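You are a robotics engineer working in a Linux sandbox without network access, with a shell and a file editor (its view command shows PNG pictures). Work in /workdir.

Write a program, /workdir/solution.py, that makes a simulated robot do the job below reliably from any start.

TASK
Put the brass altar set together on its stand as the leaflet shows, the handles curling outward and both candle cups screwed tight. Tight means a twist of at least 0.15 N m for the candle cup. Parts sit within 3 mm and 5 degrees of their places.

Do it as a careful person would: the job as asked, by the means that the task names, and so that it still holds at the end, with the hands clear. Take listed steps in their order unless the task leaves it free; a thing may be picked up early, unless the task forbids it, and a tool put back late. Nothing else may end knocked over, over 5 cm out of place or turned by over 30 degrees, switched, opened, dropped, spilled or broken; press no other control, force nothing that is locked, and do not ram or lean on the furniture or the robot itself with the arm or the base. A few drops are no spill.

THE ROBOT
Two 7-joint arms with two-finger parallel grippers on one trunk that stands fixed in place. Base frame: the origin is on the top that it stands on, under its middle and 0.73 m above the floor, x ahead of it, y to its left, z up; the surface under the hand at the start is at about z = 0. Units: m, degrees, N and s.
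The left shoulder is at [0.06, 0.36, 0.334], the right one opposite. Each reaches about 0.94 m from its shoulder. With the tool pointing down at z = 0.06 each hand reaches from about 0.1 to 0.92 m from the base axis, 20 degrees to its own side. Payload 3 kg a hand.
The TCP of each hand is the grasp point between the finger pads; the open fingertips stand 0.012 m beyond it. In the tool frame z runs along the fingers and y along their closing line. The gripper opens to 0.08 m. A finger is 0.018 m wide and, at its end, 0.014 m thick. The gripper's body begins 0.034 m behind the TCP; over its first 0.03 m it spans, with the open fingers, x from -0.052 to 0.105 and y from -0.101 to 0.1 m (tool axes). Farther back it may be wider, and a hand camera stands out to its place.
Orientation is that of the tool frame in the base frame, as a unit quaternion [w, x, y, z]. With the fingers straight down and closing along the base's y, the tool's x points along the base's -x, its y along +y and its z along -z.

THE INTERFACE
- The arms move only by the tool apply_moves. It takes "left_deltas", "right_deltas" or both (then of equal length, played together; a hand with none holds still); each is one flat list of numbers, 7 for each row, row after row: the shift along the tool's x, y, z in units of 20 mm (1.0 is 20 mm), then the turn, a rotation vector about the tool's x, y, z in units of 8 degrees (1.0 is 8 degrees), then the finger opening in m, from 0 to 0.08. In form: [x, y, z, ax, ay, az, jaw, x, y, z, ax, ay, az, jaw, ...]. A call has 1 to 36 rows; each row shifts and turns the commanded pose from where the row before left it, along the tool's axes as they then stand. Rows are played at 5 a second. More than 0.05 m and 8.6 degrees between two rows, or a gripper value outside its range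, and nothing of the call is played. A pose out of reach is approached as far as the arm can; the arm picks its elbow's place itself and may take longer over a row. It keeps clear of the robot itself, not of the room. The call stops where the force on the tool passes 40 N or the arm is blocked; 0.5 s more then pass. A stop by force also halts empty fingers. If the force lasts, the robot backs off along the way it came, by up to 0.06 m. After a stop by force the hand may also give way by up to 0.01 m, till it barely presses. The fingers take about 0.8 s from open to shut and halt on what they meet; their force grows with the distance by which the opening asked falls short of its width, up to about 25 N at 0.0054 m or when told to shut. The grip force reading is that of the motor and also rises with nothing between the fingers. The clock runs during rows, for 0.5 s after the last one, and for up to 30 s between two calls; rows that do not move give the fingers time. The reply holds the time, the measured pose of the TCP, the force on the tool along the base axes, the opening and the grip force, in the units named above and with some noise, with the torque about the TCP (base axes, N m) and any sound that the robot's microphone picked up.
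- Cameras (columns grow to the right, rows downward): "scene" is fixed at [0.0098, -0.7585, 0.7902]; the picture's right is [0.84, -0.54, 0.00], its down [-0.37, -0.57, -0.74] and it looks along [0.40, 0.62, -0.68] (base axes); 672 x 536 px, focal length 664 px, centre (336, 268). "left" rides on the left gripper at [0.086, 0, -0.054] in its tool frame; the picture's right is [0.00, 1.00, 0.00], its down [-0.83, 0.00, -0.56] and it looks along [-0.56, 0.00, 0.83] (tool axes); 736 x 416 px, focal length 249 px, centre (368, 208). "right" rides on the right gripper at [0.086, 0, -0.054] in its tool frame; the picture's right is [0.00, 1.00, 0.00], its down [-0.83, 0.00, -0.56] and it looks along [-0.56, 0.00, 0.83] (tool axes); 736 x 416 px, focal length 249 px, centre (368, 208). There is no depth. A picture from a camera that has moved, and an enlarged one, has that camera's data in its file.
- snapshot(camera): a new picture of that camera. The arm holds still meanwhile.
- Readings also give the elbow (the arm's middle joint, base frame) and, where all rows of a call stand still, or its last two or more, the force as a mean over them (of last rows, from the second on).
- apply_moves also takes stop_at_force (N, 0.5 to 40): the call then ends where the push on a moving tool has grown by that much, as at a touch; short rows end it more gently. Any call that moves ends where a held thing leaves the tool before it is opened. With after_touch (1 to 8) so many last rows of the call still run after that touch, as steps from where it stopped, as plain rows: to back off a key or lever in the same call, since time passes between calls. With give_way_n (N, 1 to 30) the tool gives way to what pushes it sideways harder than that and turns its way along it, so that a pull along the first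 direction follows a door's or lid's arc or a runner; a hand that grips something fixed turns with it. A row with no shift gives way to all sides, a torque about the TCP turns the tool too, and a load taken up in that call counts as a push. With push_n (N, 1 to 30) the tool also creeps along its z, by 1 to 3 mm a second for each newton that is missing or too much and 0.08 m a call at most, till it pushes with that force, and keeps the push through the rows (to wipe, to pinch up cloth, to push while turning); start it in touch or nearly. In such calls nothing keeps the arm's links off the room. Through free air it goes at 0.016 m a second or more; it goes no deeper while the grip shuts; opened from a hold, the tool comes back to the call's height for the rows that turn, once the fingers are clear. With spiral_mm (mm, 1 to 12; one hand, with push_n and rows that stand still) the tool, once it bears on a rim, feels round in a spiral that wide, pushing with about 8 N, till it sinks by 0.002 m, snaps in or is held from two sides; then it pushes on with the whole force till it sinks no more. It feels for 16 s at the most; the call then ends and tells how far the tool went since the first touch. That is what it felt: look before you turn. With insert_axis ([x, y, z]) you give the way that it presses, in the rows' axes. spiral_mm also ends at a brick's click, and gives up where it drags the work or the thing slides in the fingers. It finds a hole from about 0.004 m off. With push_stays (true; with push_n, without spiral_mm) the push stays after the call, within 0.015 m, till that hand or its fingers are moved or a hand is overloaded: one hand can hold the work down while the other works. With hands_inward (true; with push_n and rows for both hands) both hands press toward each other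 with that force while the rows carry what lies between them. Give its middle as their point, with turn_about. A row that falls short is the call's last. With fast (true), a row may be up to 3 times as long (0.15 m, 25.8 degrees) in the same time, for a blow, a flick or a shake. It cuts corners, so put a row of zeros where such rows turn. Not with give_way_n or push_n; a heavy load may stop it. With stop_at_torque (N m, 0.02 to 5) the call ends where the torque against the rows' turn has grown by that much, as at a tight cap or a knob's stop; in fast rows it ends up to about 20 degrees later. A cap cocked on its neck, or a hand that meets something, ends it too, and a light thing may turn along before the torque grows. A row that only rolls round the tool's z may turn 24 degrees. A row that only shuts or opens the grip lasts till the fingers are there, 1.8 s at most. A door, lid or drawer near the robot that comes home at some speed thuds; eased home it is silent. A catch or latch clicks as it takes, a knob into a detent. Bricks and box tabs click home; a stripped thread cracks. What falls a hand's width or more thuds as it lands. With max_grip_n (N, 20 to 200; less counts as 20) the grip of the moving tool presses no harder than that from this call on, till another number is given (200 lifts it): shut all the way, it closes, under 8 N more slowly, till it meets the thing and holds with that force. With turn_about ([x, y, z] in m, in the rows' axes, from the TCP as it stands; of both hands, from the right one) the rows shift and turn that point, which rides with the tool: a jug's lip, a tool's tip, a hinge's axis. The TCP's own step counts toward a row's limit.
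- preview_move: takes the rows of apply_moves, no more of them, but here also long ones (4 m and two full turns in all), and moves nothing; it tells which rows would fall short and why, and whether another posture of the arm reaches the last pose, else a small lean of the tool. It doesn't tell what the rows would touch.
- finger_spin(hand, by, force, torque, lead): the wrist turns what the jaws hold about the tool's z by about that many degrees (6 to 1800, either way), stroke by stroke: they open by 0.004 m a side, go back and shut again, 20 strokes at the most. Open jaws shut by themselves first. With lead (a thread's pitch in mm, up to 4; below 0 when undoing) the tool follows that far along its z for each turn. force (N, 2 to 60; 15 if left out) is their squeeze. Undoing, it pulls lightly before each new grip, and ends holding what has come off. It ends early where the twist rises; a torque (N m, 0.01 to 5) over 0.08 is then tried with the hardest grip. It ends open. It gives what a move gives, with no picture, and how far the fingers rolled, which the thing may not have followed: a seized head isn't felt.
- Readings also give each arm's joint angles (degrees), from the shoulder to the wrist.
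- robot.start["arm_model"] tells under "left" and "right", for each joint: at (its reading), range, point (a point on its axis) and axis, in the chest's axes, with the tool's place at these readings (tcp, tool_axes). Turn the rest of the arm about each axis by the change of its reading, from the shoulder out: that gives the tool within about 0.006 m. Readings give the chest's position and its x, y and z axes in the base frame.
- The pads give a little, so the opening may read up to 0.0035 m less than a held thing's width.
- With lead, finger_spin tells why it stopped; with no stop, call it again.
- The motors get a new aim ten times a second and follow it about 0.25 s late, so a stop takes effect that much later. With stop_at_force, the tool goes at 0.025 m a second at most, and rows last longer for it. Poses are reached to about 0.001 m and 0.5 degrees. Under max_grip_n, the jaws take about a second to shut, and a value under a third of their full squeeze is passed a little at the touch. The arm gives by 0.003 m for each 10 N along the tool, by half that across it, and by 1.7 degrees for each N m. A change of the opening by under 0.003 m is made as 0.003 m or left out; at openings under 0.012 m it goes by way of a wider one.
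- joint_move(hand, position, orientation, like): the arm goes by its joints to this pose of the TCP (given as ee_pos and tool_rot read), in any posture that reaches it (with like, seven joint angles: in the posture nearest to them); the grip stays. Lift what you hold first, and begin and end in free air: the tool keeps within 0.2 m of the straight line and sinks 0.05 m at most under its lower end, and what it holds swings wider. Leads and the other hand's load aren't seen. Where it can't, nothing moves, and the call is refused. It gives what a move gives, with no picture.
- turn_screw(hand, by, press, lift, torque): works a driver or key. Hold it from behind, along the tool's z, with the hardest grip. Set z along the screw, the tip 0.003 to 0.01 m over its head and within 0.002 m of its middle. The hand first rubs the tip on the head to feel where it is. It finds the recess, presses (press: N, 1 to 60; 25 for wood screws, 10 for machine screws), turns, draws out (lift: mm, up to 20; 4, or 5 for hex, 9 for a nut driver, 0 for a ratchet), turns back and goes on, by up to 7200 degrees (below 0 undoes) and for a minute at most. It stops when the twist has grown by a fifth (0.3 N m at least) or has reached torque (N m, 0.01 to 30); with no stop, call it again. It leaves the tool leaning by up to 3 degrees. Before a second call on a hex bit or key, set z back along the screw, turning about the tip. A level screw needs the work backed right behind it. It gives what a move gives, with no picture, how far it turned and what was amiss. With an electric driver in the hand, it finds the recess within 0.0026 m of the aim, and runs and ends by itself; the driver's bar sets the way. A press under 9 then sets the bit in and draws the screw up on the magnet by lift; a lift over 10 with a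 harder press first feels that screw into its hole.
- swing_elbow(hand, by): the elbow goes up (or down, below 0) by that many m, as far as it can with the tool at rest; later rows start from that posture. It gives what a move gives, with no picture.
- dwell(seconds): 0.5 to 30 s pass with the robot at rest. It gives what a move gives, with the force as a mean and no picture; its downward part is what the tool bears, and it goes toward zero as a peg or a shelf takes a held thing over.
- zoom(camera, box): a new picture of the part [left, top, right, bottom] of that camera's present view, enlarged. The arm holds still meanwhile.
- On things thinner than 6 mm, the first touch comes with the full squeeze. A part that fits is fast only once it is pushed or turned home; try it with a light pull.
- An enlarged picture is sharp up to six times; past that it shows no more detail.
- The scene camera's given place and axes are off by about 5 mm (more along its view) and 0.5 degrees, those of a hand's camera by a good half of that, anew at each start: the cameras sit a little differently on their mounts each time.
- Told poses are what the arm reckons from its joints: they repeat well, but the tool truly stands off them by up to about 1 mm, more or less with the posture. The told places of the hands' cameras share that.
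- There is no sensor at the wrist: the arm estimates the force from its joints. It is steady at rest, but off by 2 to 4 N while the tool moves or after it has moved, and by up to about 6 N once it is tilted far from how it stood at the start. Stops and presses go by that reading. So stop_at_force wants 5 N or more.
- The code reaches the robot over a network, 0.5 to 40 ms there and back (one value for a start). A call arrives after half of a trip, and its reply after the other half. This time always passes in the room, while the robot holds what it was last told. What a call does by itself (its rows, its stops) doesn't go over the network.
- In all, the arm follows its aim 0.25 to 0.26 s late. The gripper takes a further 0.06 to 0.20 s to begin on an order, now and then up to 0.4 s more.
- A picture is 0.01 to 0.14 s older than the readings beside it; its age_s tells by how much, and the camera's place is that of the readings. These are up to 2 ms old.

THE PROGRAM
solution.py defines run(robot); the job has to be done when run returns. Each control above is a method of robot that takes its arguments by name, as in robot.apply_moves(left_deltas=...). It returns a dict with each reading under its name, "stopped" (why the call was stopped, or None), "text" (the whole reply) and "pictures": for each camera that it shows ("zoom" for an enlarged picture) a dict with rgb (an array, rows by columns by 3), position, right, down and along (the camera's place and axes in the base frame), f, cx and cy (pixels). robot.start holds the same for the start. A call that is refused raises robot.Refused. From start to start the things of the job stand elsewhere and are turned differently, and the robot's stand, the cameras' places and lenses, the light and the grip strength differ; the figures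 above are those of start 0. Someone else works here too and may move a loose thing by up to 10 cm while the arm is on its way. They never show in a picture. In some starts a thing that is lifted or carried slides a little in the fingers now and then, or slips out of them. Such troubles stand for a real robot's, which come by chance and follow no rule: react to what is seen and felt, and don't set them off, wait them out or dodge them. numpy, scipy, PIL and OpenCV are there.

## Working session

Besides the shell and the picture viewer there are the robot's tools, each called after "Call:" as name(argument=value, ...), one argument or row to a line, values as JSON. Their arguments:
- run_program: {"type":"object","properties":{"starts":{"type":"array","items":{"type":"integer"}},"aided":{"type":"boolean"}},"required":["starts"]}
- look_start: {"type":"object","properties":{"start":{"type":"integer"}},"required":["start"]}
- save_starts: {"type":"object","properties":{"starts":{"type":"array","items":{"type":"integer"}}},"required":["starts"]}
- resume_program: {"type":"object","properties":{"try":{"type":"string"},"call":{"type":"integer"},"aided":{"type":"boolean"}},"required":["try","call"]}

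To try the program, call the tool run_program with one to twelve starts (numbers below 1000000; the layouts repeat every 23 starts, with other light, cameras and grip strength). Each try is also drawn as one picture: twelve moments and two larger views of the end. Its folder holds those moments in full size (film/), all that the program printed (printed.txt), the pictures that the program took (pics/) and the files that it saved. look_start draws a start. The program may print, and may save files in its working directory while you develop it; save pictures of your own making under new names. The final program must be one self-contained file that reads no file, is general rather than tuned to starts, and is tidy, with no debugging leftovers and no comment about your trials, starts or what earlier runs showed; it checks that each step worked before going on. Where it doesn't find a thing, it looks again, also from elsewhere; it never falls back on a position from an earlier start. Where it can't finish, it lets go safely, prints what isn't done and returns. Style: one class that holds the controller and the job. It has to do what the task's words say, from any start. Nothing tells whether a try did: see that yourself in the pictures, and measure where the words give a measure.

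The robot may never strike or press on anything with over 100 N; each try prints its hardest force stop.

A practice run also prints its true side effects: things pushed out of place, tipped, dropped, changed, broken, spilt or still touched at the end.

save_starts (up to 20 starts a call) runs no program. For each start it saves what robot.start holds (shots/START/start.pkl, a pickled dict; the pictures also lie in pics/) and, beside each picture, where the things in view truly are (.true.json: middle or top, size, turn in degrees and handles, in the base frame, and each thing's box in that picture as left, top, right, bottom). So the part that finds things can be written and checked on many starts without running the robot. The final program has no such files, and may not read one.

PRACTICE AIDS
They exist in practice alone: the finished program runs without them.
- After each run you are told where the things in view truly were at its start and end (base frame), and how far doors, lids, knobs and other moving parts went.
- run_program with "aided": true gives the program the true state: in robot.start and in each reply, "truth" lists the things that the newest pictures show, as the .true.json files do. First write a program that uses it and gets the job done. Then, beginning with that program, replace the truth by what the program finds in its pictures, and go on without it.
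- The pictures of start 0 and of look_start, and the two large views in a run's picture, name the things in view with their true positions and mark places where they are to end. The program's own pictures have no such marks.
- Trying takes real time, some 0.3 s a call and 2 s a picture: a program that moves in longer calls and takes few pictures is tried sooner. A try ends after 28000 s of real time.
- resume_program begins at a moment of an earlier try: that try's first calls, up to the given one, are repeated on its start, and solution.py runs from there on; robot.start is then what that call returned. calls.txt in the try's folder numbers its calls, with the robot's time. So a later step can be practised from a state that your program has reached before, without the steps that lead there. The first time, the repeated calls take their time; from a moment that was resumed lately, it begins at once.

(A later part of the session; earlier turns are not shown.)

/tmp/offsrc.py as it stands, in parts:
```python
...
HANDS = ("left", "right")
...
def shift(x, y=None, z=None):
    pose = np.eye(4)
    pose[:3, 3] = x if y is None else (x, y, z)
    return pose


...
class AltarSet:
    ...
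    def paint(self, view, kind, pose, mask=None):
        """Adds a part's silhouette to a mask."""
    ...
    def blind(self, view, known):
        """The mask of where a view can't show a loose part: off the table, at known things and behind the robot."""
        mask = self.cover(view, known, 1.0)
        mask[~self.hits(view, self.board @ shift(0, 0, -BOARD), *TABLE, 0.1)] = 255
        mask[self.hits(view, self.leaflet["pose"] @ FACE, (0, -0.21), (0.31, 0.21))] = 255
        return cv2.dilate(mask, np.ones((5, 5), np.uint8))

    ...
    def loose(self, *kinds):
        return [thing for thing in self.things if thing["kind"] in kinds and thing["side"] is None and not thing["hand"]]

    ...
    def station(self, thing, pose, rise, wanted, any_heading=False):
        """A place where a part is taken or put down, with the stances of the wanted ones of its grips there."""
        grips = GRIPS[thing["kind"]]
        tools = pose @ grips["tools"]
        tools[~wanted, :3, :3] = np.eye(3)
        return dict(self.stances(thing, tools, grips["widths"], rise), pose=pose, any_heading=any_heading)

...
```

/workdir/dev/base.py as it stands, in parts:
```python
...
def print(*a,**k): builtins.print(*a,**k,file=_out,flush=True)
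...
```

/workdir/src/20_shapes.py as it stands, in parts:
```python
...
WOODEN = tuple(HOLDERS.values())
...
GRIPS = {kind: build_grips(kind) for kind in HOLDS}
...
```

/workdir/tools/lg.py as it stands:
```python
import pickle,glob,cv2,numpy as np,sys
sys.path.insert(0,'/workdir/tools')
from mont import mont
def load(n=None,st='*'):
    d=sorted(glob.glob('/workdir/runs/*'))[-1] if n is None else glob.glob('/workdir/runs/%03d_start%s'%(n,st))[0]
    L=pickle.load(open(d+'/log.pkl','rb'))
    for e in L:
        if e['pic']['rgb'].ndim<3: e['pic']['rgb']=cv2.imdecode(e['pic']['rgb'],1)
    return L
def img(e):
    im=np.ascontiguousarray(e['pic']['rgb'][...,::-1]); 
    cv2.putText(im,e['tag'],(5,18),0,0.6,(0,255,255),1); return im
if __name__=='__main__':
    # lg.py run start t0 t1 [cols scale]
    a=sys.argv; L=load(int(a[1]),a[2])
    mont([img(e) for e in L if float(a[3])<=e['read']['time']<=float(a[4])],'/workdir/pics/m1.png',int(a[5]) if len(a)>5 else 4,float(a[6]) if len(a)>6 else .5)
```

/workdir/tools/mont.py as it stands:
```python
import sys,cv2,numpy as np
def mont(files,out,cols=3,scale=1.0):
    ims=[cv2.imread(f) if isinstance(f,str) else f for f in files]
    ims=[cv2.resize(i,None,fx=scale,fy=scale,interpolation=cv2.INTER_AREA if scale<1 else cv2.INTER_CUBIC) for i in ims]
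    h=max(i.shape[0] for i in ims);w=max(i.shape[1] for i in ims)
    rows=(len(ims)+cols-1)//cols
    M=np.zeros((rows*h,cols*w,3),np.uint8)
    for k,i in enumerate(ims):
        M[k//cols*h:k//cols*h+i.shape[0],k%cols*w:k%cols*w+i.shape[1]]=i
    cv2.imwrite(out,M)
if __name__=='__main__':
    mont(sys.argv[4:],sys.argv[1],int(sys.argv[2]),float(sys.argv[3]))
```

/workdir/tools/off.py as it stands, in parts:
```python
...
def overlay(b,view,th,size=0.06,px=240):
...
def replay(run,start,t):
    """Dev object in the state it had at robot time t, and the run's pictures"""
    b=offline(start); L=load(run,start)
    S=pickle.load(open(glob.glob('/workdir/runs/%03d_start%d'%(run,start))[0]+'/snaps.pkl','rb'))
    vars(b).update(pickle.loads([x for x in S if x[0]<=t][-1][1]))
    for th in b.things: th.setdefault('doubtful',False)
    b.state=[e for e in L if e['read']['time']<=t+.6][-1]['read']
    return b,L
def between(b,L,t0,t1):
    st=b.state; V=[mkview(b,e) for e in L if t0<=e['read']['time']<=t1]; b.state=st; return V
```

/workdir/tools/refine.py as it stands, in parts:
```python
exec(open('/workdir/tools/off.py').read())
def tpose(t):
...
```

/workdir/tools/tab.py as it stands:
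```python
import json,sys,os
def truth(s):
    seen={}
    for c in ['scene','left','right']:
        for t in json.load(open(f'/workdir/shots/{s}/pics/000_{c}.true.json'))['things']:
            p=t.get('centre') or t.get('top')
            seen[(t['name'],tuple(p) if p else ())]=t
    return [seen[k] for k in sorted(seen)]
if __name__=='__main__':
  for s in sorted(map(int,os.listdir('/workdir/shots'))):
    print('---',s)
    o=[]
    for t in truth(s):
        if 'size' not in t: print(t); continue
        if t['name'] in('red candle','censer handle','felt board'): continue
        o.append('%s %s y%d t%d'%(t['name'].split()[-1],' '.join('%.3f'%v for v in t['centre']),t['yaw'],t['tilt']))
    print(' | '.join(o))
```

View /workdir/pics/m1.png

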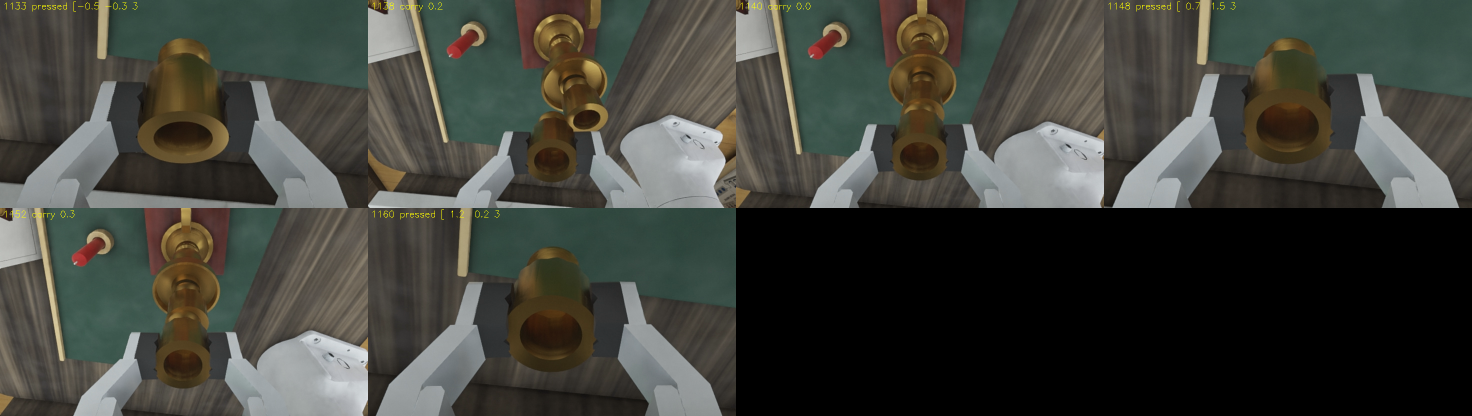

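```bash
cd /workdir && cat src/10_head.py src/20_shapes.py
```

```text
"""Assembles the brass altar set on its stand with two arms and their hand cameras."""
from itertools import product

import cv2
import numpy as np
from scipy import ndimage
from scipy.spatial import ConvexHull
from scipy.spatial.transform import Rotation

X, Y, Z = np.eye(3)
HANDS = ("left", "right")
OPEN = 0.08


# ---------------------------------------------------------------- geometry
# A pose is a 4 x 4 matrix. Lengths are in m and angles in degrees.

def unit(v):
    v = np.asarray(v, float)
    return v / np.linalg.norm(v, axis=-1, keepdims=True)


def turn(axis, degrees):
    """The pose that turns about an axis through the origin."""
    pose = np.eye(4)
    pose[:3, :3] = Rotation.from_rotvec(unit(axis) * np.radians(degrees)).as_matrix()
    return pose


def shift(x, y=None, z=None):
    pose = np.eye(4)
    pose[:3, 3] = x if y is None else (x, y, z)
    return pose


def nudge(step):
    """The pose of a small step: a shift, then a rotation vector in radians."""
    pose = shift(step[:3])
    pose[:3, :3] = Rotation.from_rotvec(step[3:6]).as_matrix()
    return pose


def inverse(pose):
    return np.linalg.inv(pose)


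def carry(pose, points):
    """Points moved by one pose, or by each of a stack of poses."""
    return points @ np.swapaxes(pose[..., :3, :3], -1, -2) + pose[..., None, :3, 3]


def apart(a, b):
    """The distance and the angle between two poses."""
    cosine = (np.trace(a[:3, :3].T @ b[:3, :3]) - 1) / 2
    return np.linalg.norm(a[:3, 3] - b[:3, 3]), np.degrees(np.arccos(np.clip(cosine, -1, 1)))


def lean(pose):
    """The angle between a pose's z and the vertical."""
    return np.degrees(np.arccos(np.clip(pose[2, 2], -1, 1)))


def heading(v):
    return np.degrees(np.arctan2(v[1], v[0]))


def about(point, move):
    """The same move, with its turn about a point."""
    return shift(point) @ move @ shift(-np.asarray(point))


DOWN = turn(Y, 180)
MOUNT = np.array([[0, -0.8262, -0.5634, 0.086], [1, 0, 0, 0], [0, -0.5634, 0.8262, -0.054], [0, 0, 0, 1]])
MOUNT[:3, :3] = Rotation.from_matrix(MOUNT[:3, :3]).as_matrix()


def hand_balls(opening):
    """Balls (x, y, z, radius) that fill the hand, in the tool frame; the fingers' come first."""
    balls = []
    for side in (-1, 1):
        inner = opening / 2
        balls += [(x, side * (inner + y), z, 0.004) for x in (-0.0055, 0.0055) for y in (0.004, 0.0105)
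                  for z in (-0.002, 0.0085)]
        balls += [(x, side * (inner + y), z, 0.007) for x in (-0.004, 0.004)
                  for y, z in ((0.013, -0.012), (0.018, -0.021), (0.019, -0.031))]
    balls += [(x, y, -0.042, 0.007) for x in (-0.013, 0.013) for y in np.linspace(-0.094, 0.094, 15)]
    balls += [(0, y, -0.058, 0.023) for y in np.linspace(-0.081, 0.081, 9)]
    balls += [(0, y, -0.088, 0.031) for y in np.linspace(-0.075, 0.075, 6)]
    balls += [(-0.047, y, z, 0.007) for y in (-0.015, 0, 0.015) for z in (-0.051, -0.078)]
    balls += [(-0.04, 0, -0.064, 0.017), (0.094, 0, -0.066, 0.018), (0.065, 0, -0.08, 0.01), (0.045, 0, -0.088, 0.01)]
    balls += [(0.096, y, -0.053, 0.005) for y in (-0.009, 0.009)]
    balls += [(0, 0, -0.14, 0.052), (0, 0.058, -0.13, 0.036), (0, -0.085, -0.112, 0.024), (0, 0, -0.19, 0.055),
              (0, 0, -0.23, 0.055)]
    return np.array(balls)


FINGER_BALLS = 28


# ---------------------------------------------------------------- the things
# A shape is a list of convex pieces, each given by its corner points. A part's z runs up from its foot.

def lathe(profile, sides, x=0.0, y=0.0):
    """The pieces of a turned body, from its profile of (radius, height) in mm."""
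    profile = np.array(profile, float)
    steps = np.diff(profile, axis=0)
    hollows = 1 + np.flatnonzero(steps[:-1, 0] * steps[1:, 1] < steps[:-1, 1] * steps[1:, 0])
    angles = np.linspace(0, 2 * np.pi, sides, endpoint=False)
    runs = [profile[a:b + 1] for a, b in zip([0, *hollows], [*hollows, len(profile)])]
    return [np.concatenate([np.c_[x + r * np.cos(angles), y + r * np.sin(angles), np.full(sides, z)]
                            for r, z in run]) / 1000 for run in runs if run[-1, 1] > run[0, 1]]


def plate(corners, thickness):
    """A piece from its corners (y, z) and its thickness along x, in mm."""
    return np.array([(x, y, z) for y, z in corners for x in (-thickness / 2, thickness / 2)]) / 1000


def block(xs, ys, zs):
    """A piece from its spans in mm."""
    return np.array([(x, y, z) for x in xs for y in ys for z in zs]) / 1000


ROD_Y, ROD_TOP, COLLAR, PLINTH, BOARD = 0.122, 0.146, 0.052, 0.024, 0.012
EAR_Y, EAR_TOP = 0.046, 0.0793
LEGS = ((14.5, 25.1), (-29, 0), (14.5, -25.1))
PROFILES = {
    "stand": [(33.9, 27.9), (33.9, 28), (27.5, 31), (25, 37), (13.7, 46.5), (13.7, 52), (3.7, 52), (3.7, 143.7),
              (2.5, 146)],
    "censer": [(8, 27), (22, 30), (33.7, 35.5), (42, 49.3), (42, 59.5), (35.3, 73.2), (25.5, 79.3), (25.5, 99.9),
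               (28.1, 99.9), (28.1, 102.9)],
    "leg": [(5.5, 0.2), (5.5, 9), (7.6, 23), (9.5, 36)],
    "lid": [(18.5, 0), (21.3, 2), (21.3, 8), (28, 8), (28, 10.4), (24.3, 17.4), (13.6, 26.2), (4.9, 28.3), (4.9, 31.2),
            (9.5, 35.2), (9.5, 45), (1, 55)],
    "stem": [(13.95, 0), (13.95, 4), (9, 8), (16.8, 21.5), (16.1, 30.5), (9.5, 43), (8.4, 55), (12, 60.1), (12, 66)],
    "pan": [(14, 0), (14, 4.2), (28.05, 8), (28.05, 18)],
    "cup": [(11, 0), (11, 2.9), (9, 6), (14.25, 14.1), (14.25, 36.1)],
    "candle": [(6, 0), (8, 3), (8, 70), (3, 75)],
    "ring": [(15.7, 0), (15.7, 14)],
}
HANDLE_RUNGS = [((-7.6, 13.3), (7.6, 13.3)), ((-6.9, 28.9), (4.5, 29.2)), ((-8.1, 42.7), (3.4, 41.6)),
                ((-3.3, 57.2), (6.4, 51.9)), ((5.5, 66.3), (11.6, 57.1)), ((16.9, 69.3), (18.4, 59.3)),
                ((22.5, 65.6), (20.6, 60.1))]
ROUND = ("lid", "stem", "pan", "cup", "candle")


def build_shapes(sides):
    shapes = {kind: lathe(PROFILES[kind], sides) for kind in ("censer", "ring", *ROUND)}
    shapes["stand"] = [piece for side in (-1, 1) for piece in lathe(PROFILES["stand"], sides, y=side * 1000 * ROD_Y)]
    shapes["censer"] += [piece for x, y in LEGS for piece in lathe(PROFILES["leg"], sides // 2, x, y)]
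    shapes["censer"] += [block((-6.5, 6.5), (side * 36.5, side * 55.5), (59.8, 1000 * EAR_TOP)) for side in (-1, 1)]
    shapes["handle"] = [block((-3, 3), (-5.8, 5.8), (0, 13.3))]
    shapes["handle"] += [plate(a + b, 6) for a, b in zip(HANDLE_RUNGS, HANDLE_RUNGS[1:])]
    shapes["block"] = [block((-12.3, 12.3), (-18.3, 18.3), (-2, 12))]
    shapes["plinth"] = [block((-52, 52), (-165, 165), (0, 1000 * PLINTH))]
    shapes["leaflet"] = [carry(turn(Z, -90), plate([(-105, 0), (100, 0), (70, 275), (45, 275), (-105, 12)], 436))]
    shapes["board"] = [block((-120, 200), (-430, 430), (-1000 * BOARD, 0)), block((189, 200), (-430, 430), (0, 16))]
    shapes["furniture"] = [block((-600, 450), (593, 1200), (-700, 85)), block((-600, 450), (640, 1200), (0, 150)),
                           block((-50, 400), (640, 1200), (0, 290)), block((430, 1000), (-900, 200), (-700, 220))]
    shapes["unknown"] = [block((-150, 600), (-900, 900), (-700, 0))]
    shapes["mast"] = [block((-90, 30), (-60, 60), (0, 1100))]
    return shapes


def build_solid(pieces):
    """The face planes of each piece, the middle and half size of the whole, and points on its skin."""
    hulls = [ConvexHull(piece) for piece in pieces]
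    skin = np.concatenate([hull.points[hull.simplices[:, i]] * t + hull.points[hull.simplices[:, i - 1]] * (1 - t)
                           for hull in hulls for i in range(3) for t in (0, 0.25, 0.5, 0.75)])
    low, high = skin.min(0), skin.max(0)
    bevels = unit([v for v in np.mgrid[-1:2, -1:2, -1:2].reshape(3, -1).T if v.any()])
    planes = [np.unique(np.r_[hull.equations, np.c_[bevels, -(hull.points @ bevels.T).max(0)]].round(6), axis=0)
              for hull in hulls]
    return dict(planes=planes, middle=(low + high) / 2, half=(high - low) / 2,
                skin=skin[np.unique((skin / 0.009).round(), axis=0, return_index=True)[1]])


def outside(kind, points):
    """How far points, given in a thing's frame, lie outside it; near its edges the figure falls a little short."""
    return np.min([(points @ planes[:, :3].T + planes[:, 3]).max(-1) for planes in SOLIDS[kind]["planes"]], 0)


SHAPES = build_shapes(40)
SOLIDS = {kind: build_solid(pieces) for kind, pieces in build_shapes(16).items()}
SCENERY = ("plinth", "leaflet", "board", "furniture", "mast", "unknown")
PARTS = {"censer": 1, "handle": 2, "lid": 1, "stem": 2, "pan": 2, "cup": 2, "candle": 2}
HOLDERS = {"handle": "block", "candle": "ring", "stand": "plinth"}
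WOODEN = tuple(HOLDERS.values())
TABLE, FELT = ((-0.5, -0.58), (0.39, 0.59)), ((-0.12, -0.43), (0.189, 0.43))
FACE = shift(-0.097, 0, 0) @ turn(Y, -60)
RESTING_TILTS = {"censer": (0, 81, 109, 180), "lid": (0, 30, 115), "stem": (0, 90, 180), "pan": (0, 30, 150, 180),
                 "cup": (0, 90, 180), "candle": (0, 70, 90), "handle": (0, 90), "stand": (0,)}
RESTING_ROLLS = {("censer", 109): (-30, 0, 30, 150, 180, 210), ("handle", 90): (-45, 0, 45, 135, 180, 225)}
LAYING_TILTS = {"censer": (0, 109), "lid": (0, 115), "stem": (0, 90), "pan": (0,), "cup": (0, 90, 110), "candle": (90,),
                "handle": (90, -90)}


def attitudes(kind):
    """The ways in which a part may be turned while it rests."""
    headings = {0: [0], 180: [0]} if kind in ROUND else {0: range(-30, 31, 5)} if kind == "stand" else {}
    return [turn(Z, angle) @ turn(Y, tilt) @ turn(Z, roll) for tilt in RESTING_TILTS[kind]
            for roll in RESTING_ROLLS.get((kind, tilt), [0])
            for angle in headings.get(tilt, range(0, 360, 30 if kind == "pan" else 15))]


def lowest(kind, pose):
    return min(carry(pose, piece)[:, 2].min() for piece in SHAPES[kind])


def tidy(kind, pose):
    """The same pose, made exactly upright or flat where it nearly is; a round part's y is made level."""
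    tilt, middle = lean(pose), SOLIDS[kind]["middle"]
    tilt = 0 if tilt < 2.5 else 180 if tilt > 177.5 else tilt
    flat = kind == "handle" and abs(pose[2, 0]) > 0.998
    if kind in ROUND or flat:
        turned = turn(Z, heading(pose[:3, 2]) if 0 < tilt < 180 else 0) @ turn(Y, 90 if flat else tilt)
        turned = turned @ turn(Z, 180 * (flat and pose[2, 0] > 0))
    elif tilt == 0:
        turned = turn(Z, heading(pose[:3, 0]))
    else:
        return pose
    pose = shift(carry(pose, middle[None])[0]) @ turned @ shift(-middle)
    gap = min((level - lowest(kind, pose) for level in (0, BOARD, BOARD + PLINTH)), key=abs)
    return shift(0, 0, gap * (flat and abs(gap) < 0.002)) @ pose


# Where each part goes: what it sits on, its height there, how deep it engages, and the parts to aim by.
SEATS = {
    "censer": ("stand", 0.0172, 0.007, ("stand",)),
    "handle": ("censer", 0.066, 0.0133, ("censer",)),
    "lid": ("censer", 0.0947, 0.0085, ("censer",)),
    "stem": ("stand", COLLAR, 0.094, ("stand",)),
    "pan": ("stand", 0.118, 0.028, ("stand", "stem")),
    "cup": ("stand", 0.137, 0.009, ("stand", "pan", "stem")),
    "candle": ("stand", 0.151, 0.019, ("cup", "pan", "stand")),
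}
CUP_HOME, PITCH, TWIST = 0.134, 1.25, 0.3

# The ways to hold each part: the point between the pads (mm) with the part's slant there, the width (mm), how far
# toward the fingertips that point lies (mm), the hand's headings about the part, its tilts from it, and a cost. Those
# that cost SPARE or more serve where no other does, and those that cost WEAK only to slide a part.
SPARE, WEAK = 2, 5
ALL_ROUND = range(0, 360, 15)
FINE = (*ALL_ROUND, -7.5, 7.5, 172.5, 187.5)
CUP_TILTS = (0, 15, 30, 40, 50, 60, 75, 90, 105, 120, 130, 140, 150)
SIDEWAYS = (45, 60, 75, 90, 105, 120, 135)
HANDLE_WAISTS = ((0, 10, 0, 14), (-1.8, 35, -5, 12), (-0.6, 48, 17, 11), (5, 58, 44, 11), (13, 63, 74, 11),
                 (19.5, 63.6, 105, 10))
HOLDS = {
    "censer": [((0, 0, 89.7), 0, 51, 3, ALL_ROUND, (0, 10, 20, 60, 70, 80, 90), 0),
               *(((x, y, 6), 0, 12.5, 4, ALL_ROUND, (90, 110, 130, 150), WEAK) for x, y in LEGS)],
    "lid": [((0, 0, 40), 0, 19, 4, ALL_ROUND, (0, 15, 30, *SIDEWAYS[:-1]), 0),
            ((0, 0, 11), 0, 56, 4, ALL_ROUND, SIDEWAYS, SPARE)],
    "stem": [((0, 0, 62), 0, 24, 4, ALL_ROUND, (0, 15, 30), 0), ((0, 0, 26), 0, 33, 4, FINE, SIDEWAYS, 0.5),
             ((0, 0, 26), 0, 33, 8, FINE, SIDEWAYS, SPARE), ((0, 0, 62), 0, 24, 7, FINE, SIDEWAYS[:4], SPARE + 1),
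             ((0, 0, 3), 0, 28, 7, FINE, SIDEWAYS[3:], SPARE + 1), ((0, 0, 33), 90, 66, 4, FINE, (90,), SPARE + 1)],
    "pan": [((0, 0, 13), 0, 56, 4, ALL_ROUND, (0, 10, 20, 30, 45, 60, 75, 90), 0)],
    "cup": [((0, 0, 26), 0, 28.5, 4, FINE, CUP_TILTS, 0), ((0, 0, 26), 0, 28.5, 8, FINE, CUP_TILTS, SPARE),
            ((0, 0, 18), 0, 28.5, 6, FINE, CUP_TILTS[4:], SPARE), ((0, 0, 33), 0, 28.5, 6, FINE, SIDEWAYS[:5], SPARE),
            ((0, 0, 2), 0, 23, 7, FINE, CUP_TILTS[7:], SPARE + 1), ((0, 0, 18), 90, 36, 4, FINE, (90,), SPARE + 1)],
    "candle": [((0, 0, 54), 0, 16, 3, ALL_ROUND, (0, 15, 30), 0), ((0, 0, 48), 0, 16, 7, FINE, SIDEWAYS[:4], 0.3),
               *(((0, 0, z), 0, 16, 8, FINE, SIDEWAYS[1:6], SPARE) for z in (9, 22, 35, 58, 68))],
    "handle": [((0, -1.5, 45), 0, 6, 3, (90, 270), (0, 15, 30, 45, 60, 90), 0),
               ((0, -1.5, 45), 0, 6, 7, (90, 270), (30, *SIDEWAYS[:4]), SPARE),
               ((0, -0.6, 47), 17, 11, 6, (0, 180), (60, 75), SPARE),
               ((0, -3, 40.4), 17, 11, 14.5, (0, 180), (60,), SPARE), ((0, -3.4, 39), 17, 11, 17, (0, 180), (45,), SPARE),
               ((0, -1.3, 51.5), 44, 11, 14.5, (0, 180), (60,), SPARE + 1),
               ((0, -2.3, 50.5), 44, 11, 17, (0, 180), (45,), SPARE + 1),
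               *(((0, y, z), slant, width, depth, (0, 180), tilts, SPARE + 1) for y, z, slant, width in HANDLE_WAISTS
                 for depth, tilts in ((11, (90,)), (13, (70, 110)), (15.5, (55, 125))))],
}


def build_grips(kind):
    """Tool poses in the part's frame with their widths, costs, styles and ranks; a style's differ only in heading."""
    rows = []
    for number, (point, slant, width, depth, angles, tilts, cost) in enumerate(HOLDS[kind]):
        balls = hand_balls(width / 1000 + 0.01)
        for tilt in sorted({*tilts, *(-tilt for tilt in tilts)}):
            for angle in angles:
                turned = turn(Z, angle) @ turn(X, -slant) if kind in ROUND else turn(X, -slant) @ turn(Z, angle)
                tool = shift(np.divide(point, 1000)) @ turned @ turn(Y, tilt) @ DOWN @ shift(0, 0, -depth / 1000)
                if (outside(kind, carry(tool, balls[:, :3])) - balls[:, 3]).min() > -0.001:
                    rows.append((tool, width / 1000, cost + min(abs(tilt), 90) / 60, 1000 * number + tilt, cost))
    return dict(zip(("tools", "widths", "costs", "styles", "ranks"), map(np.array, zip(*rows))))


GRIPS = {kind: build_grips(kind) for kind in HOLDS}
STANDOFF = shift(0, 0, -0.07)
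```

```bash
cd /workdir && python3 tools/lg.py 28 36 753 785 3 0.6
```

```text
(no output)
```

View /workdir/pics/m1.png

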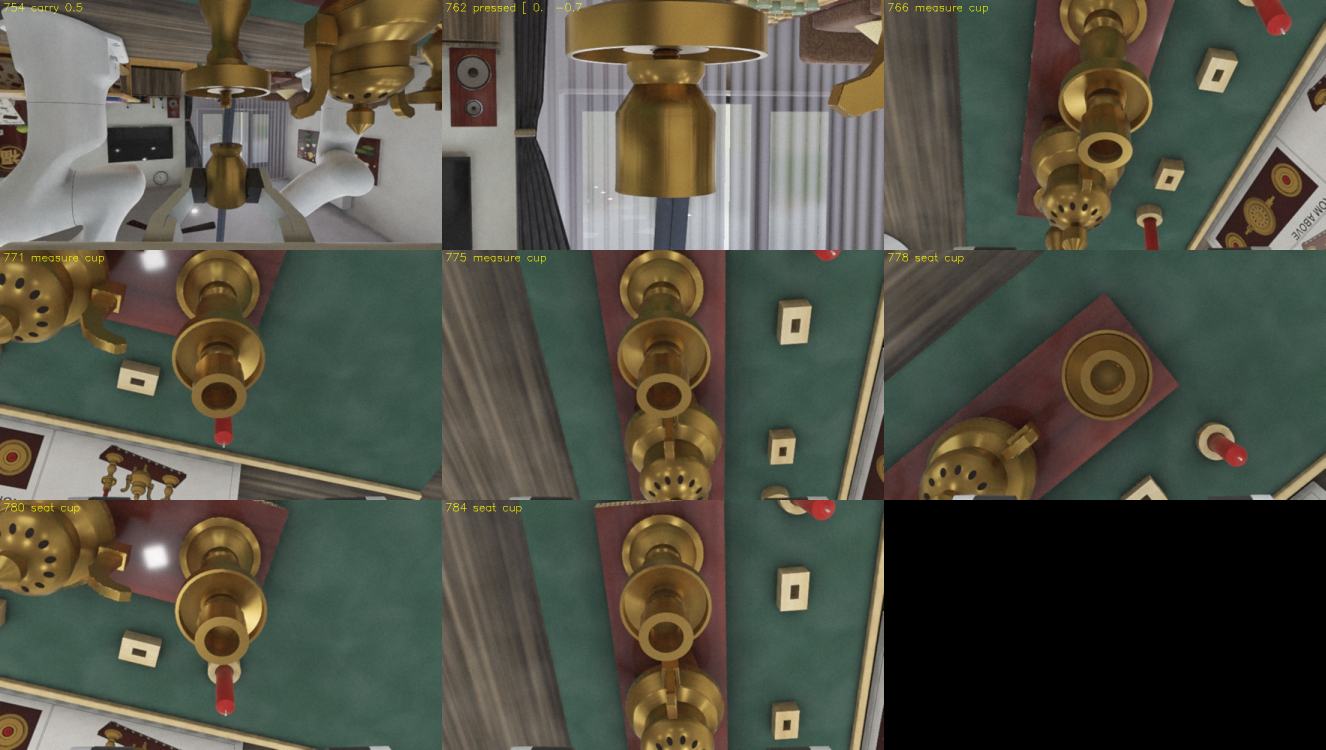

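```bash
cd /workdir && grep -n "=======" runs/028_start29/out.txt | tail -3; awk '/======= stem 1/{f=1} f' runs/028_start29/out.txt | head -50 | cut -c1-230; echo ------; awk '/======= pan 1/{f=1} f' runs/028_start43/out.txt | head -20 | cut -c1-230; echo -----; grep -n -B6 -A6 "40 N" runs/028_start37/out.txt | cut -c1-230
```

```text
55:[336 684] ======= handle -1
72:[381 741] ======= lid 0
88:[443 801] ======= stem 1
[443 801] ======= stem 1
[456 813] inspect stem [ 0.241 -0.107  0.045] 3 stem 0.69 0.87 [ 0.241 -0.106  0.012] lean 0.1 stem0 1559/0.69/1.00 stem0 1559/0.69/1.00 cup4 1118/0.32/1.00
[456 816] plan stem 2 1 1.3 1.3
[472 826] approach stem left 15 open 0.041999999999999996 cost 0.0
[473 827] measure stem 0.88 188 [ 0.101 -0.334 -0.218] 0.3
[473 827] gone cup [ 0.511 -0.266  0.026] 0.06891010011797745
[494 845] inspect cup [ 0.511 -0.266  0.026] 3 cup 0.92 0.92 [ 0.513 -0.284  0.026] lean 90.6 cup91 1191/0.92/1.00 cup91 1191/0.91/1.00 cup91 1190/0.91/1.00
[505 856] inspect stem [ 0.241 -0.106  0.045] 3 stem 0.63 0.86 [ 0.241 -0.106  0.012] lean 0.0 stem0 1495/0.63/1.00 stem0 1495/0.63/1.00 cup3 1166/0.41/1.00
[505 858] plan stem 2 1 1.1 1.1
[514 864] approach stem left 15 open 0.041999999999999996 cost 0.0
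[515 865] measure stem 0.88 189 [ 0.421 -0.009 -0.149] 0.3
[515 865] gone cup [ 0.514 -0.266  0.025] 0.12785984036747883
[535 883] inspect cup [ 0.514 -0.266  0.025] 3 cup 0.94 0.92 [ 0.513 -0.284  0.025] lean 90.2 cup90 1203/0.94/1.00 cup90 1201/0.94/1.00 cup90 1202/0.94/1.00
[547 894] inspect stem [ 0.241 -0.106  0.045] 3 stem 0.62 0.86 [ 0.241 -0.106  0.012] lean 0.2 stem0 1489/0.62/1.00 stem0 1489/0.62/1.00 cup3 1170/0.40/1.00
[547 899] plan stem 2 1 1.1 1.1
[556 904] approach stem left 15 open 0.041999999999999996 cost 0.0
[557 905] measure stem 0.90 189 [ 0.519  0.001 -0.098] 0.3
[557 906] gone cup [ 0.514 -0.266  0.025] 0.1058061267536961
[577 923] inspect cup [ 0.514 -0.266  0.025] 3 cup 0.92 0.92 [ 0.513 -0.284  0.026] lean 90.3 cup90 1202/0.92/1.00 cup90 1202/0.92/1.00 cup90 1202/0.91/1.00
[589 933] inspect stem [ 0.241 -0.106  0.045] 3 stem 0.67 0.86 [ 0.241 -0.106  0.012] lean 0.3 stem0 1482/0.67/1.00 stem0 1482/0.67/1.00 cup4 1163/0.38/1.00
[589 938] plan stem 2 1 1.1 1.1
[598 943] approach stem left 15 open 0.041999999999999996 cost 0.0
[599 944] measure stem 0.90 187 [ 0.658  0.09  -0.075] 0.2
[599 945] gone cup [ 0.514 -0.266  0.026] 0.09514217601500603
[619 961] inspect cup [ 0.514 -0.266  0.026] 3 cup 0.90 0.92 [ 0.513 -0.284  0.025] lean 89.9 cup90 1216/0.90/1.00 cup90 1214/0.90/1.00 cup90 1216/0.90/1.00
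[630 972] inspect stem [ 0.241 -0.106  0.045] 3 stem 0.60 0.86 [ 0.241 -0.106  0.012] lean 0.1 stem0 1488/0.60/1.00 stem0 1485/0.60/1.00 cup4 1167/0.38/1.00
[630 977] plan stem 2 1 1.1 1.1
[640 983] approach stem left 15 open 0.041999999999999996 cost 0.0
[640 984] measure stem 0.90 188 [ 0.607  0.005 -0.202] 0.3
[640 984] gone cup [ 0.514 -0.266  0.025] 0.1277906155125475
[661 1002] inspect cup [ 0.514 -0.266  0.025] 3 cup 0.92 0.92 [ 0.513 -0.284  0.025] lean 89.4 cup89 1198/0.92/1.00 cup89 1198/0.92/1.00 cup89 1198/0.91/1.00
[673 1013] inspect stem [ 0.241 -0.106  0.045] 3 stem 0.62 0.86 [ 0.241 -0.107  0.012] lean 0.4 stem0 1492/0.62/1.00 stem0 1491/0.62/1.00 cup4 1167/0.37/1.00
[673 1015] plan stem 2 1 1.1 1.1
[682 1020] approach stem left 15 open 0.041999999999999996 cost 0.0
[682 1021] measure stem 0.89 188 [ 0.444  0.163 -0.177] 0.3
[682 1022] gone cup [ 0.514 -0.266  0.026] 0.0657743052630054
[702 1040] inspect cup [ 0.514 -0.266  0.026] 3 cup 0.85 0.92 [ 0.513 -0.284  0.025] lean 89.7 cup90 1197/0.85/1.00 cup90 1196/0.85/1.00 cup90 1196/0.84/1.00
[713 1052] inspect stem [ 0.241 -0.106  0.045] 3 stem 0.66 0.86 [ 0.241 -0.106  0.012] lean 0.4 stem0 1506/0.66/1.00 stem0 1506/0.66/1.00 cup0 1113/0.36/1.00
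[713 1056] plan stem 2 1 1.1 1.1
[721 1061] approach stem left 15 open 0.041999999999999996 cost 0.0
[722 1063] measure stem 0.91 188 [ 0.659 -0.005 -0.114] 0.3
[722 1064] gone cup [ 0.513 -0.266  0.026] 0.11948027803641924
[742 1084] inspect cup [ 0.513 -0.266  0.026] 3 cup 0.87 0.92 [ 0.513 -0.285  0.025] lean 90.2 cup90 1204/0.87/1.00 cup90 1204/0.86/1.00 cup90 1204/0.86/1.00
[754 1097] inspect stem [ 0.241 -0.106  0.045] 3 stem 0.65 0.85 [ 0.241 -0.107  0.012] lean 0.6 stem1 1474/0.65/1.00 stem1 1473/0.64/1.00 cup3 1164/0.41/1.00
[754 1100] plan stem 2 1 1.1 1.1
[763 1106] approach stem left 15 open 0.041999999999999996 cost 0.0
[764 1108] measure stem 0.90 190 [ 0.537 -0.103 -0.238] 0.3
[764 1109] gone cup [ 0.513 -0.267  0.025] 0.09714531947841107
[773 1121] inspect cup [ 0.513 -0.267  0.025] 3 cup 0.90 0.92 [ 0.513 -0.284  0.026] lean 91.0 cup91 1202/0.90/1.00 cup91 1202/0.90/1.00 cup91 1202/0.90/1.00
[785 1135] inspect stem [ 0.241 -0.106  0.045] 3 stem 0.65 0.85 [ 0.24  -0.106  0.012] lean 0.3 stem0 1478/0.65/1.00 stem0 1479/0.64/1.00 cup3 1164/0.41/1.00
------
[521 905] ======= pan 1
[535 917] inspect pan [0.234 0.339 0.018] 3 pan 0.92 0.96 [0.233 0.339 0.01 ] lean 0.4 pan0 3361/0.92/1.00 pan0 3361/0.92/1.00 pan0 3361/0.92/1.00
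[578 1026] inspect pan [0.233 0.339 0.019] 3 pan 0.78 0.95 [0.233 0.339 0.01 ] lean 3.3 pan3 3328/0.78/1.00 pan3 3325/0.77/1.00 pan3 3325/0.77/1.00
TRUTH [('censer', [0.336, 0.094, 0.081], 0), ('handle', [0.336, 0.146, 0.13], 0), ('handle', [0.335, 0.042, 0.13], 0), ('lid', [0.336, 0.094, 0.152], 0), ('stem', [0.336, 0.216, 0.097], 0), ('pan', [0.233, 0.339, 0.021], 0), ('can
-----
152-[592 974] pressed [-0.1  0.2  1.5] miss [-0.5  0.1 -0.1] left [0.34  0.222 0.176] F [5.2, 1.4, -0.1] w 0.0266 q [ -5  23   2 136  43 105  14] stopped in row 7 (left hand): the force on the tool changed by as much as was asked;
153-[595 977] measure cup 0.78 93 [-0.624 -0.542  0.722] 0.0
154-[595 977] seat cup 1 [-0.618 -0.546  0.722] lean 0.0
155-[607 986] approach cup right 0 open 0.0465 cost 0.0
156-[608 987] measure cup 1.00 58 [0.584 1.155 0.288] 0.0
157-[614 992] at grip None [-0.378  0.031  0.058]
158:[679 1110] spun 980.0  stops so far: 1, the hardest at 40 N fingers rolled: 980.0 strokes: 6 right [0.335 0.217 0.177] F [-2.8, 0.3, -1.9] w 0.044 q [ 89  29 -27 106  18  49 119] 
159:[705 1163] spun 125.0  stops so far: 1, the hardest at 40 N fingers rolled: 125.0 strokes: 3 stopped: the twist at the wrist rose to the torque asked for right [0.333 0.217 0.177] F [-0.9, 0.0, -2.1] w 0.0431 q [ 69  26  -5 10
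160-[716 1172] measure cup 0.71 196 [ 0.131  0.35  -1.283] 0.2
161-[716 1172] ======= cup -1
162-[729 1185] inspect cup [ 0.405 -0.365  0.013] 3 cup 0.93 0.92 [ 0.387 -0.369  0.014] lean 89.3 cup89 1141/0.93/1.00 cup89 1140/0.93/1.00 cup89 1140/0.93/1.00
163-[729 1191] plan cup 5 1 5.5 5.5
164-[729 1196] plan cup 5 4 5.5 5.5
165-[744 1204] approach cup right 910 open 0.0465 cost 1.7
--
174-[764 1228] pressed [ 0.4 -0.3  1.4] miss [ 0.4 -0.8 -0.5] right [ 0.341 -0.033  0.175] F [-6.1, -0.3, -0.7] w 0.0266 q [  16   26    6  132   67   97 -159] stopped in row 7 (right hand): the force on the tool changed by as muc
175-[767 1231] measure cup 0.70 86 [ 0.472 -0.725  0.531] 0.0
176-[767 1231] seat cup -1 [ 0.474 -0.725  0.531] lean 0.0
177-[774 1236] approach cup right 0 open 0.0465 cost 0.0
178-[775 1237] measure cup 1.00 70 [-0.173 -0.198  0.135] 0.0
179-[781 1242] at grip None [-0.293 -0.336 -0.011]
180:[856 1376] spun 1095.0  stops so far: 1, the hardest at 40 N fingers rolled: 1095.0 strokes: 8 stopped: the twist at the wrist rose to the torque asked for right [ 0.335 -0.027  0.174] F [-1.9, -0.9, -0.9] w 0.0414 q [ 30  -4 
181-[864 1385] measure cup 0.92 114 [ 1.168 -0.754 -0.982] 0.2
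182-[864 1385] ======= candle 1
183-[879 1398] inspect candle [0.45  0.255 0.05 ] 3 candle 0.98 0.79 [0.45  0.255 0.012] lean 0.1 candle0 629/0.98/0.98 candle0 629/0.98/0.98
184-[879 1401] plan candle 2 1 0.3 0.3
185-[890 1408] approach candle right -15 open 0.034 cost 0.0
186-[891 1409] measure candle 0.97 118 [0.338 0.17  0.044] 0.0
```

```bash
cd /workdir && cat > /tmp/a.py <<'E'
exec(open('/workdir/tools/off.py').read())
L=load(28,37)
print(L[5]['read'].keys())
prev=None
for e in L:
    k=[ (a,v) for a,v in e['read'].items() if 'stop' in a and a!='stopped']
    if k!=prev: print(e['tag'],k); prev=k
b,L=replay(28,29,473)
V=between(b,L,472.5,473.9)
print(len(V))
v=V[-1]
fixed=[t for t in b.things if t['kind'] in WOODEN or t['side'] is not None or t['hand']]
v['blind']=b.blind(v,fixed)
im=v['rgb'][...,::-1].clip(0,255).astype(np.uint8).copy()
im2=im.copy(); im2[v['blind']>0]//=3
for t in b.loose('cup'):
    m=b.paint(v,t['kind'],t['pose']); cs,_=cv2.findContours(m,0,1); cv2.drawContours(im2,cs,-1,(0,0,255),1)
cv2.imwrite('/workdir/pics/m1.png',np.r_[im,im2])
E
python3 /tmp/a.py; sed -n 1,400p runs/028_start37/out.txt | grep -n -E "stopped" | cut -c1-200 | head -20
```

```text
dict_keys(['stopped', 'time', 'left_ee_pos', 'left_tool_rot', 'left_force', 'left_torque', 'left_grip_width', 'left_grasp_force', 'left_joint angles', 'left_elbow', 'right_ee_pos', 'right_tool_rot', 'right_force', 'right_torque', 'right_grip_width', 'right_grasp_force', 'right_joint angles', 'right_elbow', 'chest position', 'chest axes'])
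10  []
163 lifted left [('stops so far', '1, the hardest at 40 N')]
2
26:[174 516] pressed [ 0.   0.3 -0.3] miss [ 0.4 -0.1 -0. ] left [0.335 0.093 0.123] F [-1.2, -1.8, -3.6] w 0.0512 q [ 46   2   3 151 -26  42 -35] stopped in row 7 (left hand): the force on the tool c
41:[221 571] pressed [-0.7  0.7  0.8] miss [-0.3  0.1  0.3] right [0.335 0.142 0.144] F [0.2, -0.7, 1.2] w 0.0059 q [ 62  25   2 110  -9  58 -21] stopped in row 6 (right hand): the force on the tool c
58:[268 629] pressed [ 0.3 -0.1  0.4] miss [ 0.1 -0.2  0. ] right [0.336 0.051 0.144] F [-1.4, -2.0, 0.7] w 0.0059 q [ 54  10   2 136  -4  36 -30] stopped in row 6 (right hand): the force on the tool 
74:[336 697] pressed [-0.1 -0.9  0.5] miss [-0.1 -0.7 -0.3] left [0.337 0.093 0.167] F [-1.1, -0.6, 2.4] w 0.0179 q [  41   -4    2  148    4   50 -170] stopped in row 8 (left hand): the force on the 
89:[391 759] pressed [ 0.7 -0.5 -0.1] miss [-0.1  0.5  0.3] left [0.339 0.217 0.13 ] F [1.1, -0.4, 0.7] w 0.0193 q [ 20  -1   1 154  17  56  15] stopped in row 6 (left hand): the force on the tool cha
106:[460 824] pressed [-0.4 -1.1  0.4] miss [-0.2  0.3  0.3] left [ 0.335 -0.028  0.13 ] F [0.8, 0.5, 1.1] w 0.0207 q [ 53   9   2 142   1  29   9] stopped in row 5 (left hand): the force on the tool 
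122:[504 872] pressed [-0.5 -0.5  0.1] miss [-0.4 -0.2  0.4] left [0.337 0.218 0.146] F [1.6, -0.1, -1.5] w 0.0552 q [ 11   1   1 150  30  68  21] stopped in row 5 (left hand): the force on the tool c
137:[546 920] pressed [0.6 0.2 0.1] miss [ 0.3 -0.1  0.4] left [ 0.336 -0.028  0.146] F [0.6, -0.1, 0.5] w 0.0552 q [ 52  10   2 135  -2  45  -4] stopped in row 5 (left hand): the force on the tool ch
152:[592 974] pressed [-0.1  0.2  1.5] miss [-0.5  0.1 -0.1] left [0.34  0.222 0.176] F [5.2, 1.4, -0.1] w 0.0266 q [ -5  23   2 136  43 105  14] stopped in row 7 (left hand): the force on the tool ch
159:[705 1163] spun 125.0  stops so far: 1, the hardest at 40 N fingers rolled: 125.0 strokes: 3 stopped: the twist at the wrist rose to the torque asked for right [0.333 0.217 0.177] F [-0.9, 0.0, -2
174:[764 1228] pressed [ 0.4 -0.3  1.4] miss [ 0.4 -0.8 -0.5] right [ 0.341 -0.033  0.175] F [-6.1, -0.3, -0.7] w 0.0266 q [  16   26    6  132   67   97 -159] stopped in row 7 (right hand): the force
180:[856 1376] spun 1095.0  stops so far: 1, the hardest at 40 N fingers rolled: 1095.0 strokes: 8 stopped: the twist at the wrist rose to the torque asked for right [ 0.335 -0.027  0.174] F [-1.9, -0
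195:[908 1431] pressed [-0.8 -0.3  1.7] miss [ 0.1 -0.7 -0.8] right [0.339 0.221 0.222] F [-4.4, -2.2, 0.1] w 0.016 q [  60   35    3   82    4   82 -163] stopped in row 5 (right hand): the force on t
211:[953 1480] pressed [0.  0.3 1.1] miss [-0.2 -0.2  0.6] right [ 0.336 -0.026  0.221] F [-2.3, -0.4, 1.1] w 0.016 q [  48   -2    2  137    2   60 -176] stopped in row 6 (right hand): the force on t
```

View /workdir/pics/m1.png

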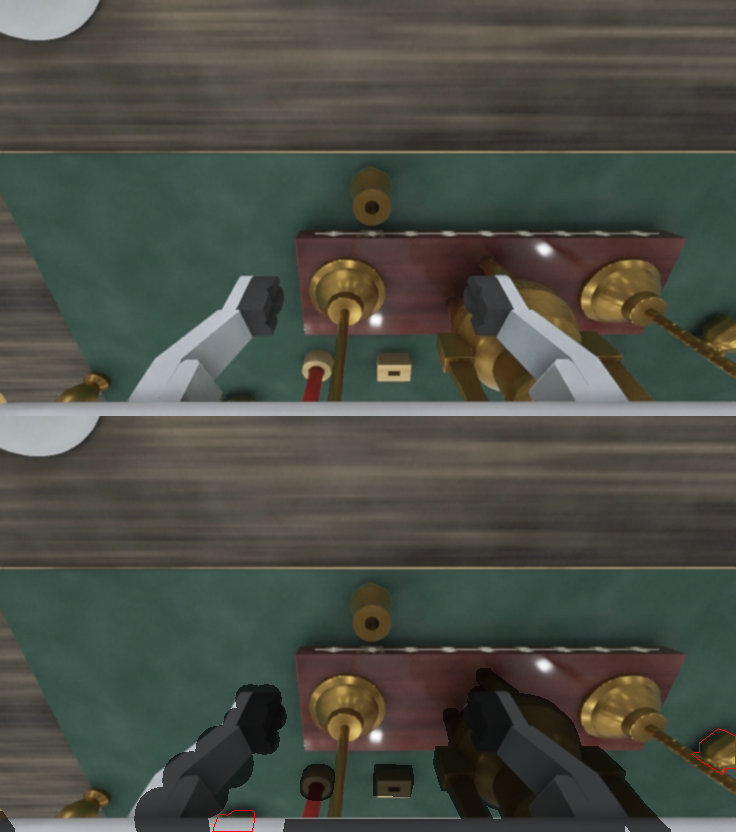

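```bash
cd /workdir && sed -n 15,26p runs/028_start37/out.txt | cut -c1-250; cat > /tmp/a.py <<'E'
exec(open('/workdir/tools/off.py').read())
b,L=replay(28,43,536)
V=between(b,L,522,535.6)
th=min(b.loose('pan'),key=lambda t:t['pose'][0,3])
print(th['pose'][:3,3], b.board[:3,3], [ (t['name'],t['centre']) for t in L[-1]['truth'] or [] if 'pan' in t['name']])
mont([overlay(b,v,th,0.045,360) for v in V],'/workdir/pics/m1.png',3,1)
for dz in (0,0.002):
  st=b.station(th,shift(0,0,dz)@th['pose'],0.06,GRIPS['pan']['ranks']<5)
  print(dz,[(h,np.isfinite(st[h][0]).sum(),st[h][0].min()) for h in HANDS])
E
python3 /tmp/a.py
```

```text
[105 439] ======= censer 0
[144 477] inspect censer [0.441 0.401 0.064] 3 censer 0.91 0.92 [0.442 0.401 0.012] lean 0.1 censer0 11214/0.91/1.00 censer0 11214/0.91/1.00 censer0 11228/0.88/1.00
[144 484] plan censer 2 1 0.5 0.5
[154 487] approach censer left 20 open 0.06899999999999999 cost 0.1
[155 488] measure censer 0.94 375 [-0.183  0.172 -0.098] 0.2
[160 493] at grip None [-0.3    0.209 -0.073]
[163 497] lifted left [0.442 0.402 0.167] F [-0.3, 0.7, -5.1] w 0.0512 q [-11  -5   0 152  25  46  43] 
[163 498] in hand censer 0.80 318 foot [-0.503 -0.014 -0.364] [-0.011 -0.033  0.019] w 0.0512
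[163 498] carry 0.4
[169 508] in hand censer 0.80 214 foot [-0.088  0.036 -0.022] [ 0.015 -0.001 -0.088] w 0.0512
[169 508] measure stand 0.92 157 [-0.059  0.256 -0.061] 0.0
[174 516] pressed [ 0.   0.3 -0.3] miss [ 0.4 -0.1 -0. ] left [0.335 0.093 0.123] F [-1.2, -1.8, -3.6] w 0.0512 q [ 46   2   3 151 -26  42 -35] stopped in row 7 (left hand): the force on the tool changed by as much as was asked; the c
[0.233 0.339 0.01 ] [0.333 0.096 0.012] [('drip pan', [0.233, 0.339, 0.021]), ('drip pan', [0.434, -0.141, 0.021])]
0 [('left', np.int64(0), np.float64(inf)), ('right', np.int64(0), np.float64(inf))]
0.002 [('left', np.int64(4), np.float64(2.173758834977219)), ('right', np.int64(0), np.float64(inf))]
```

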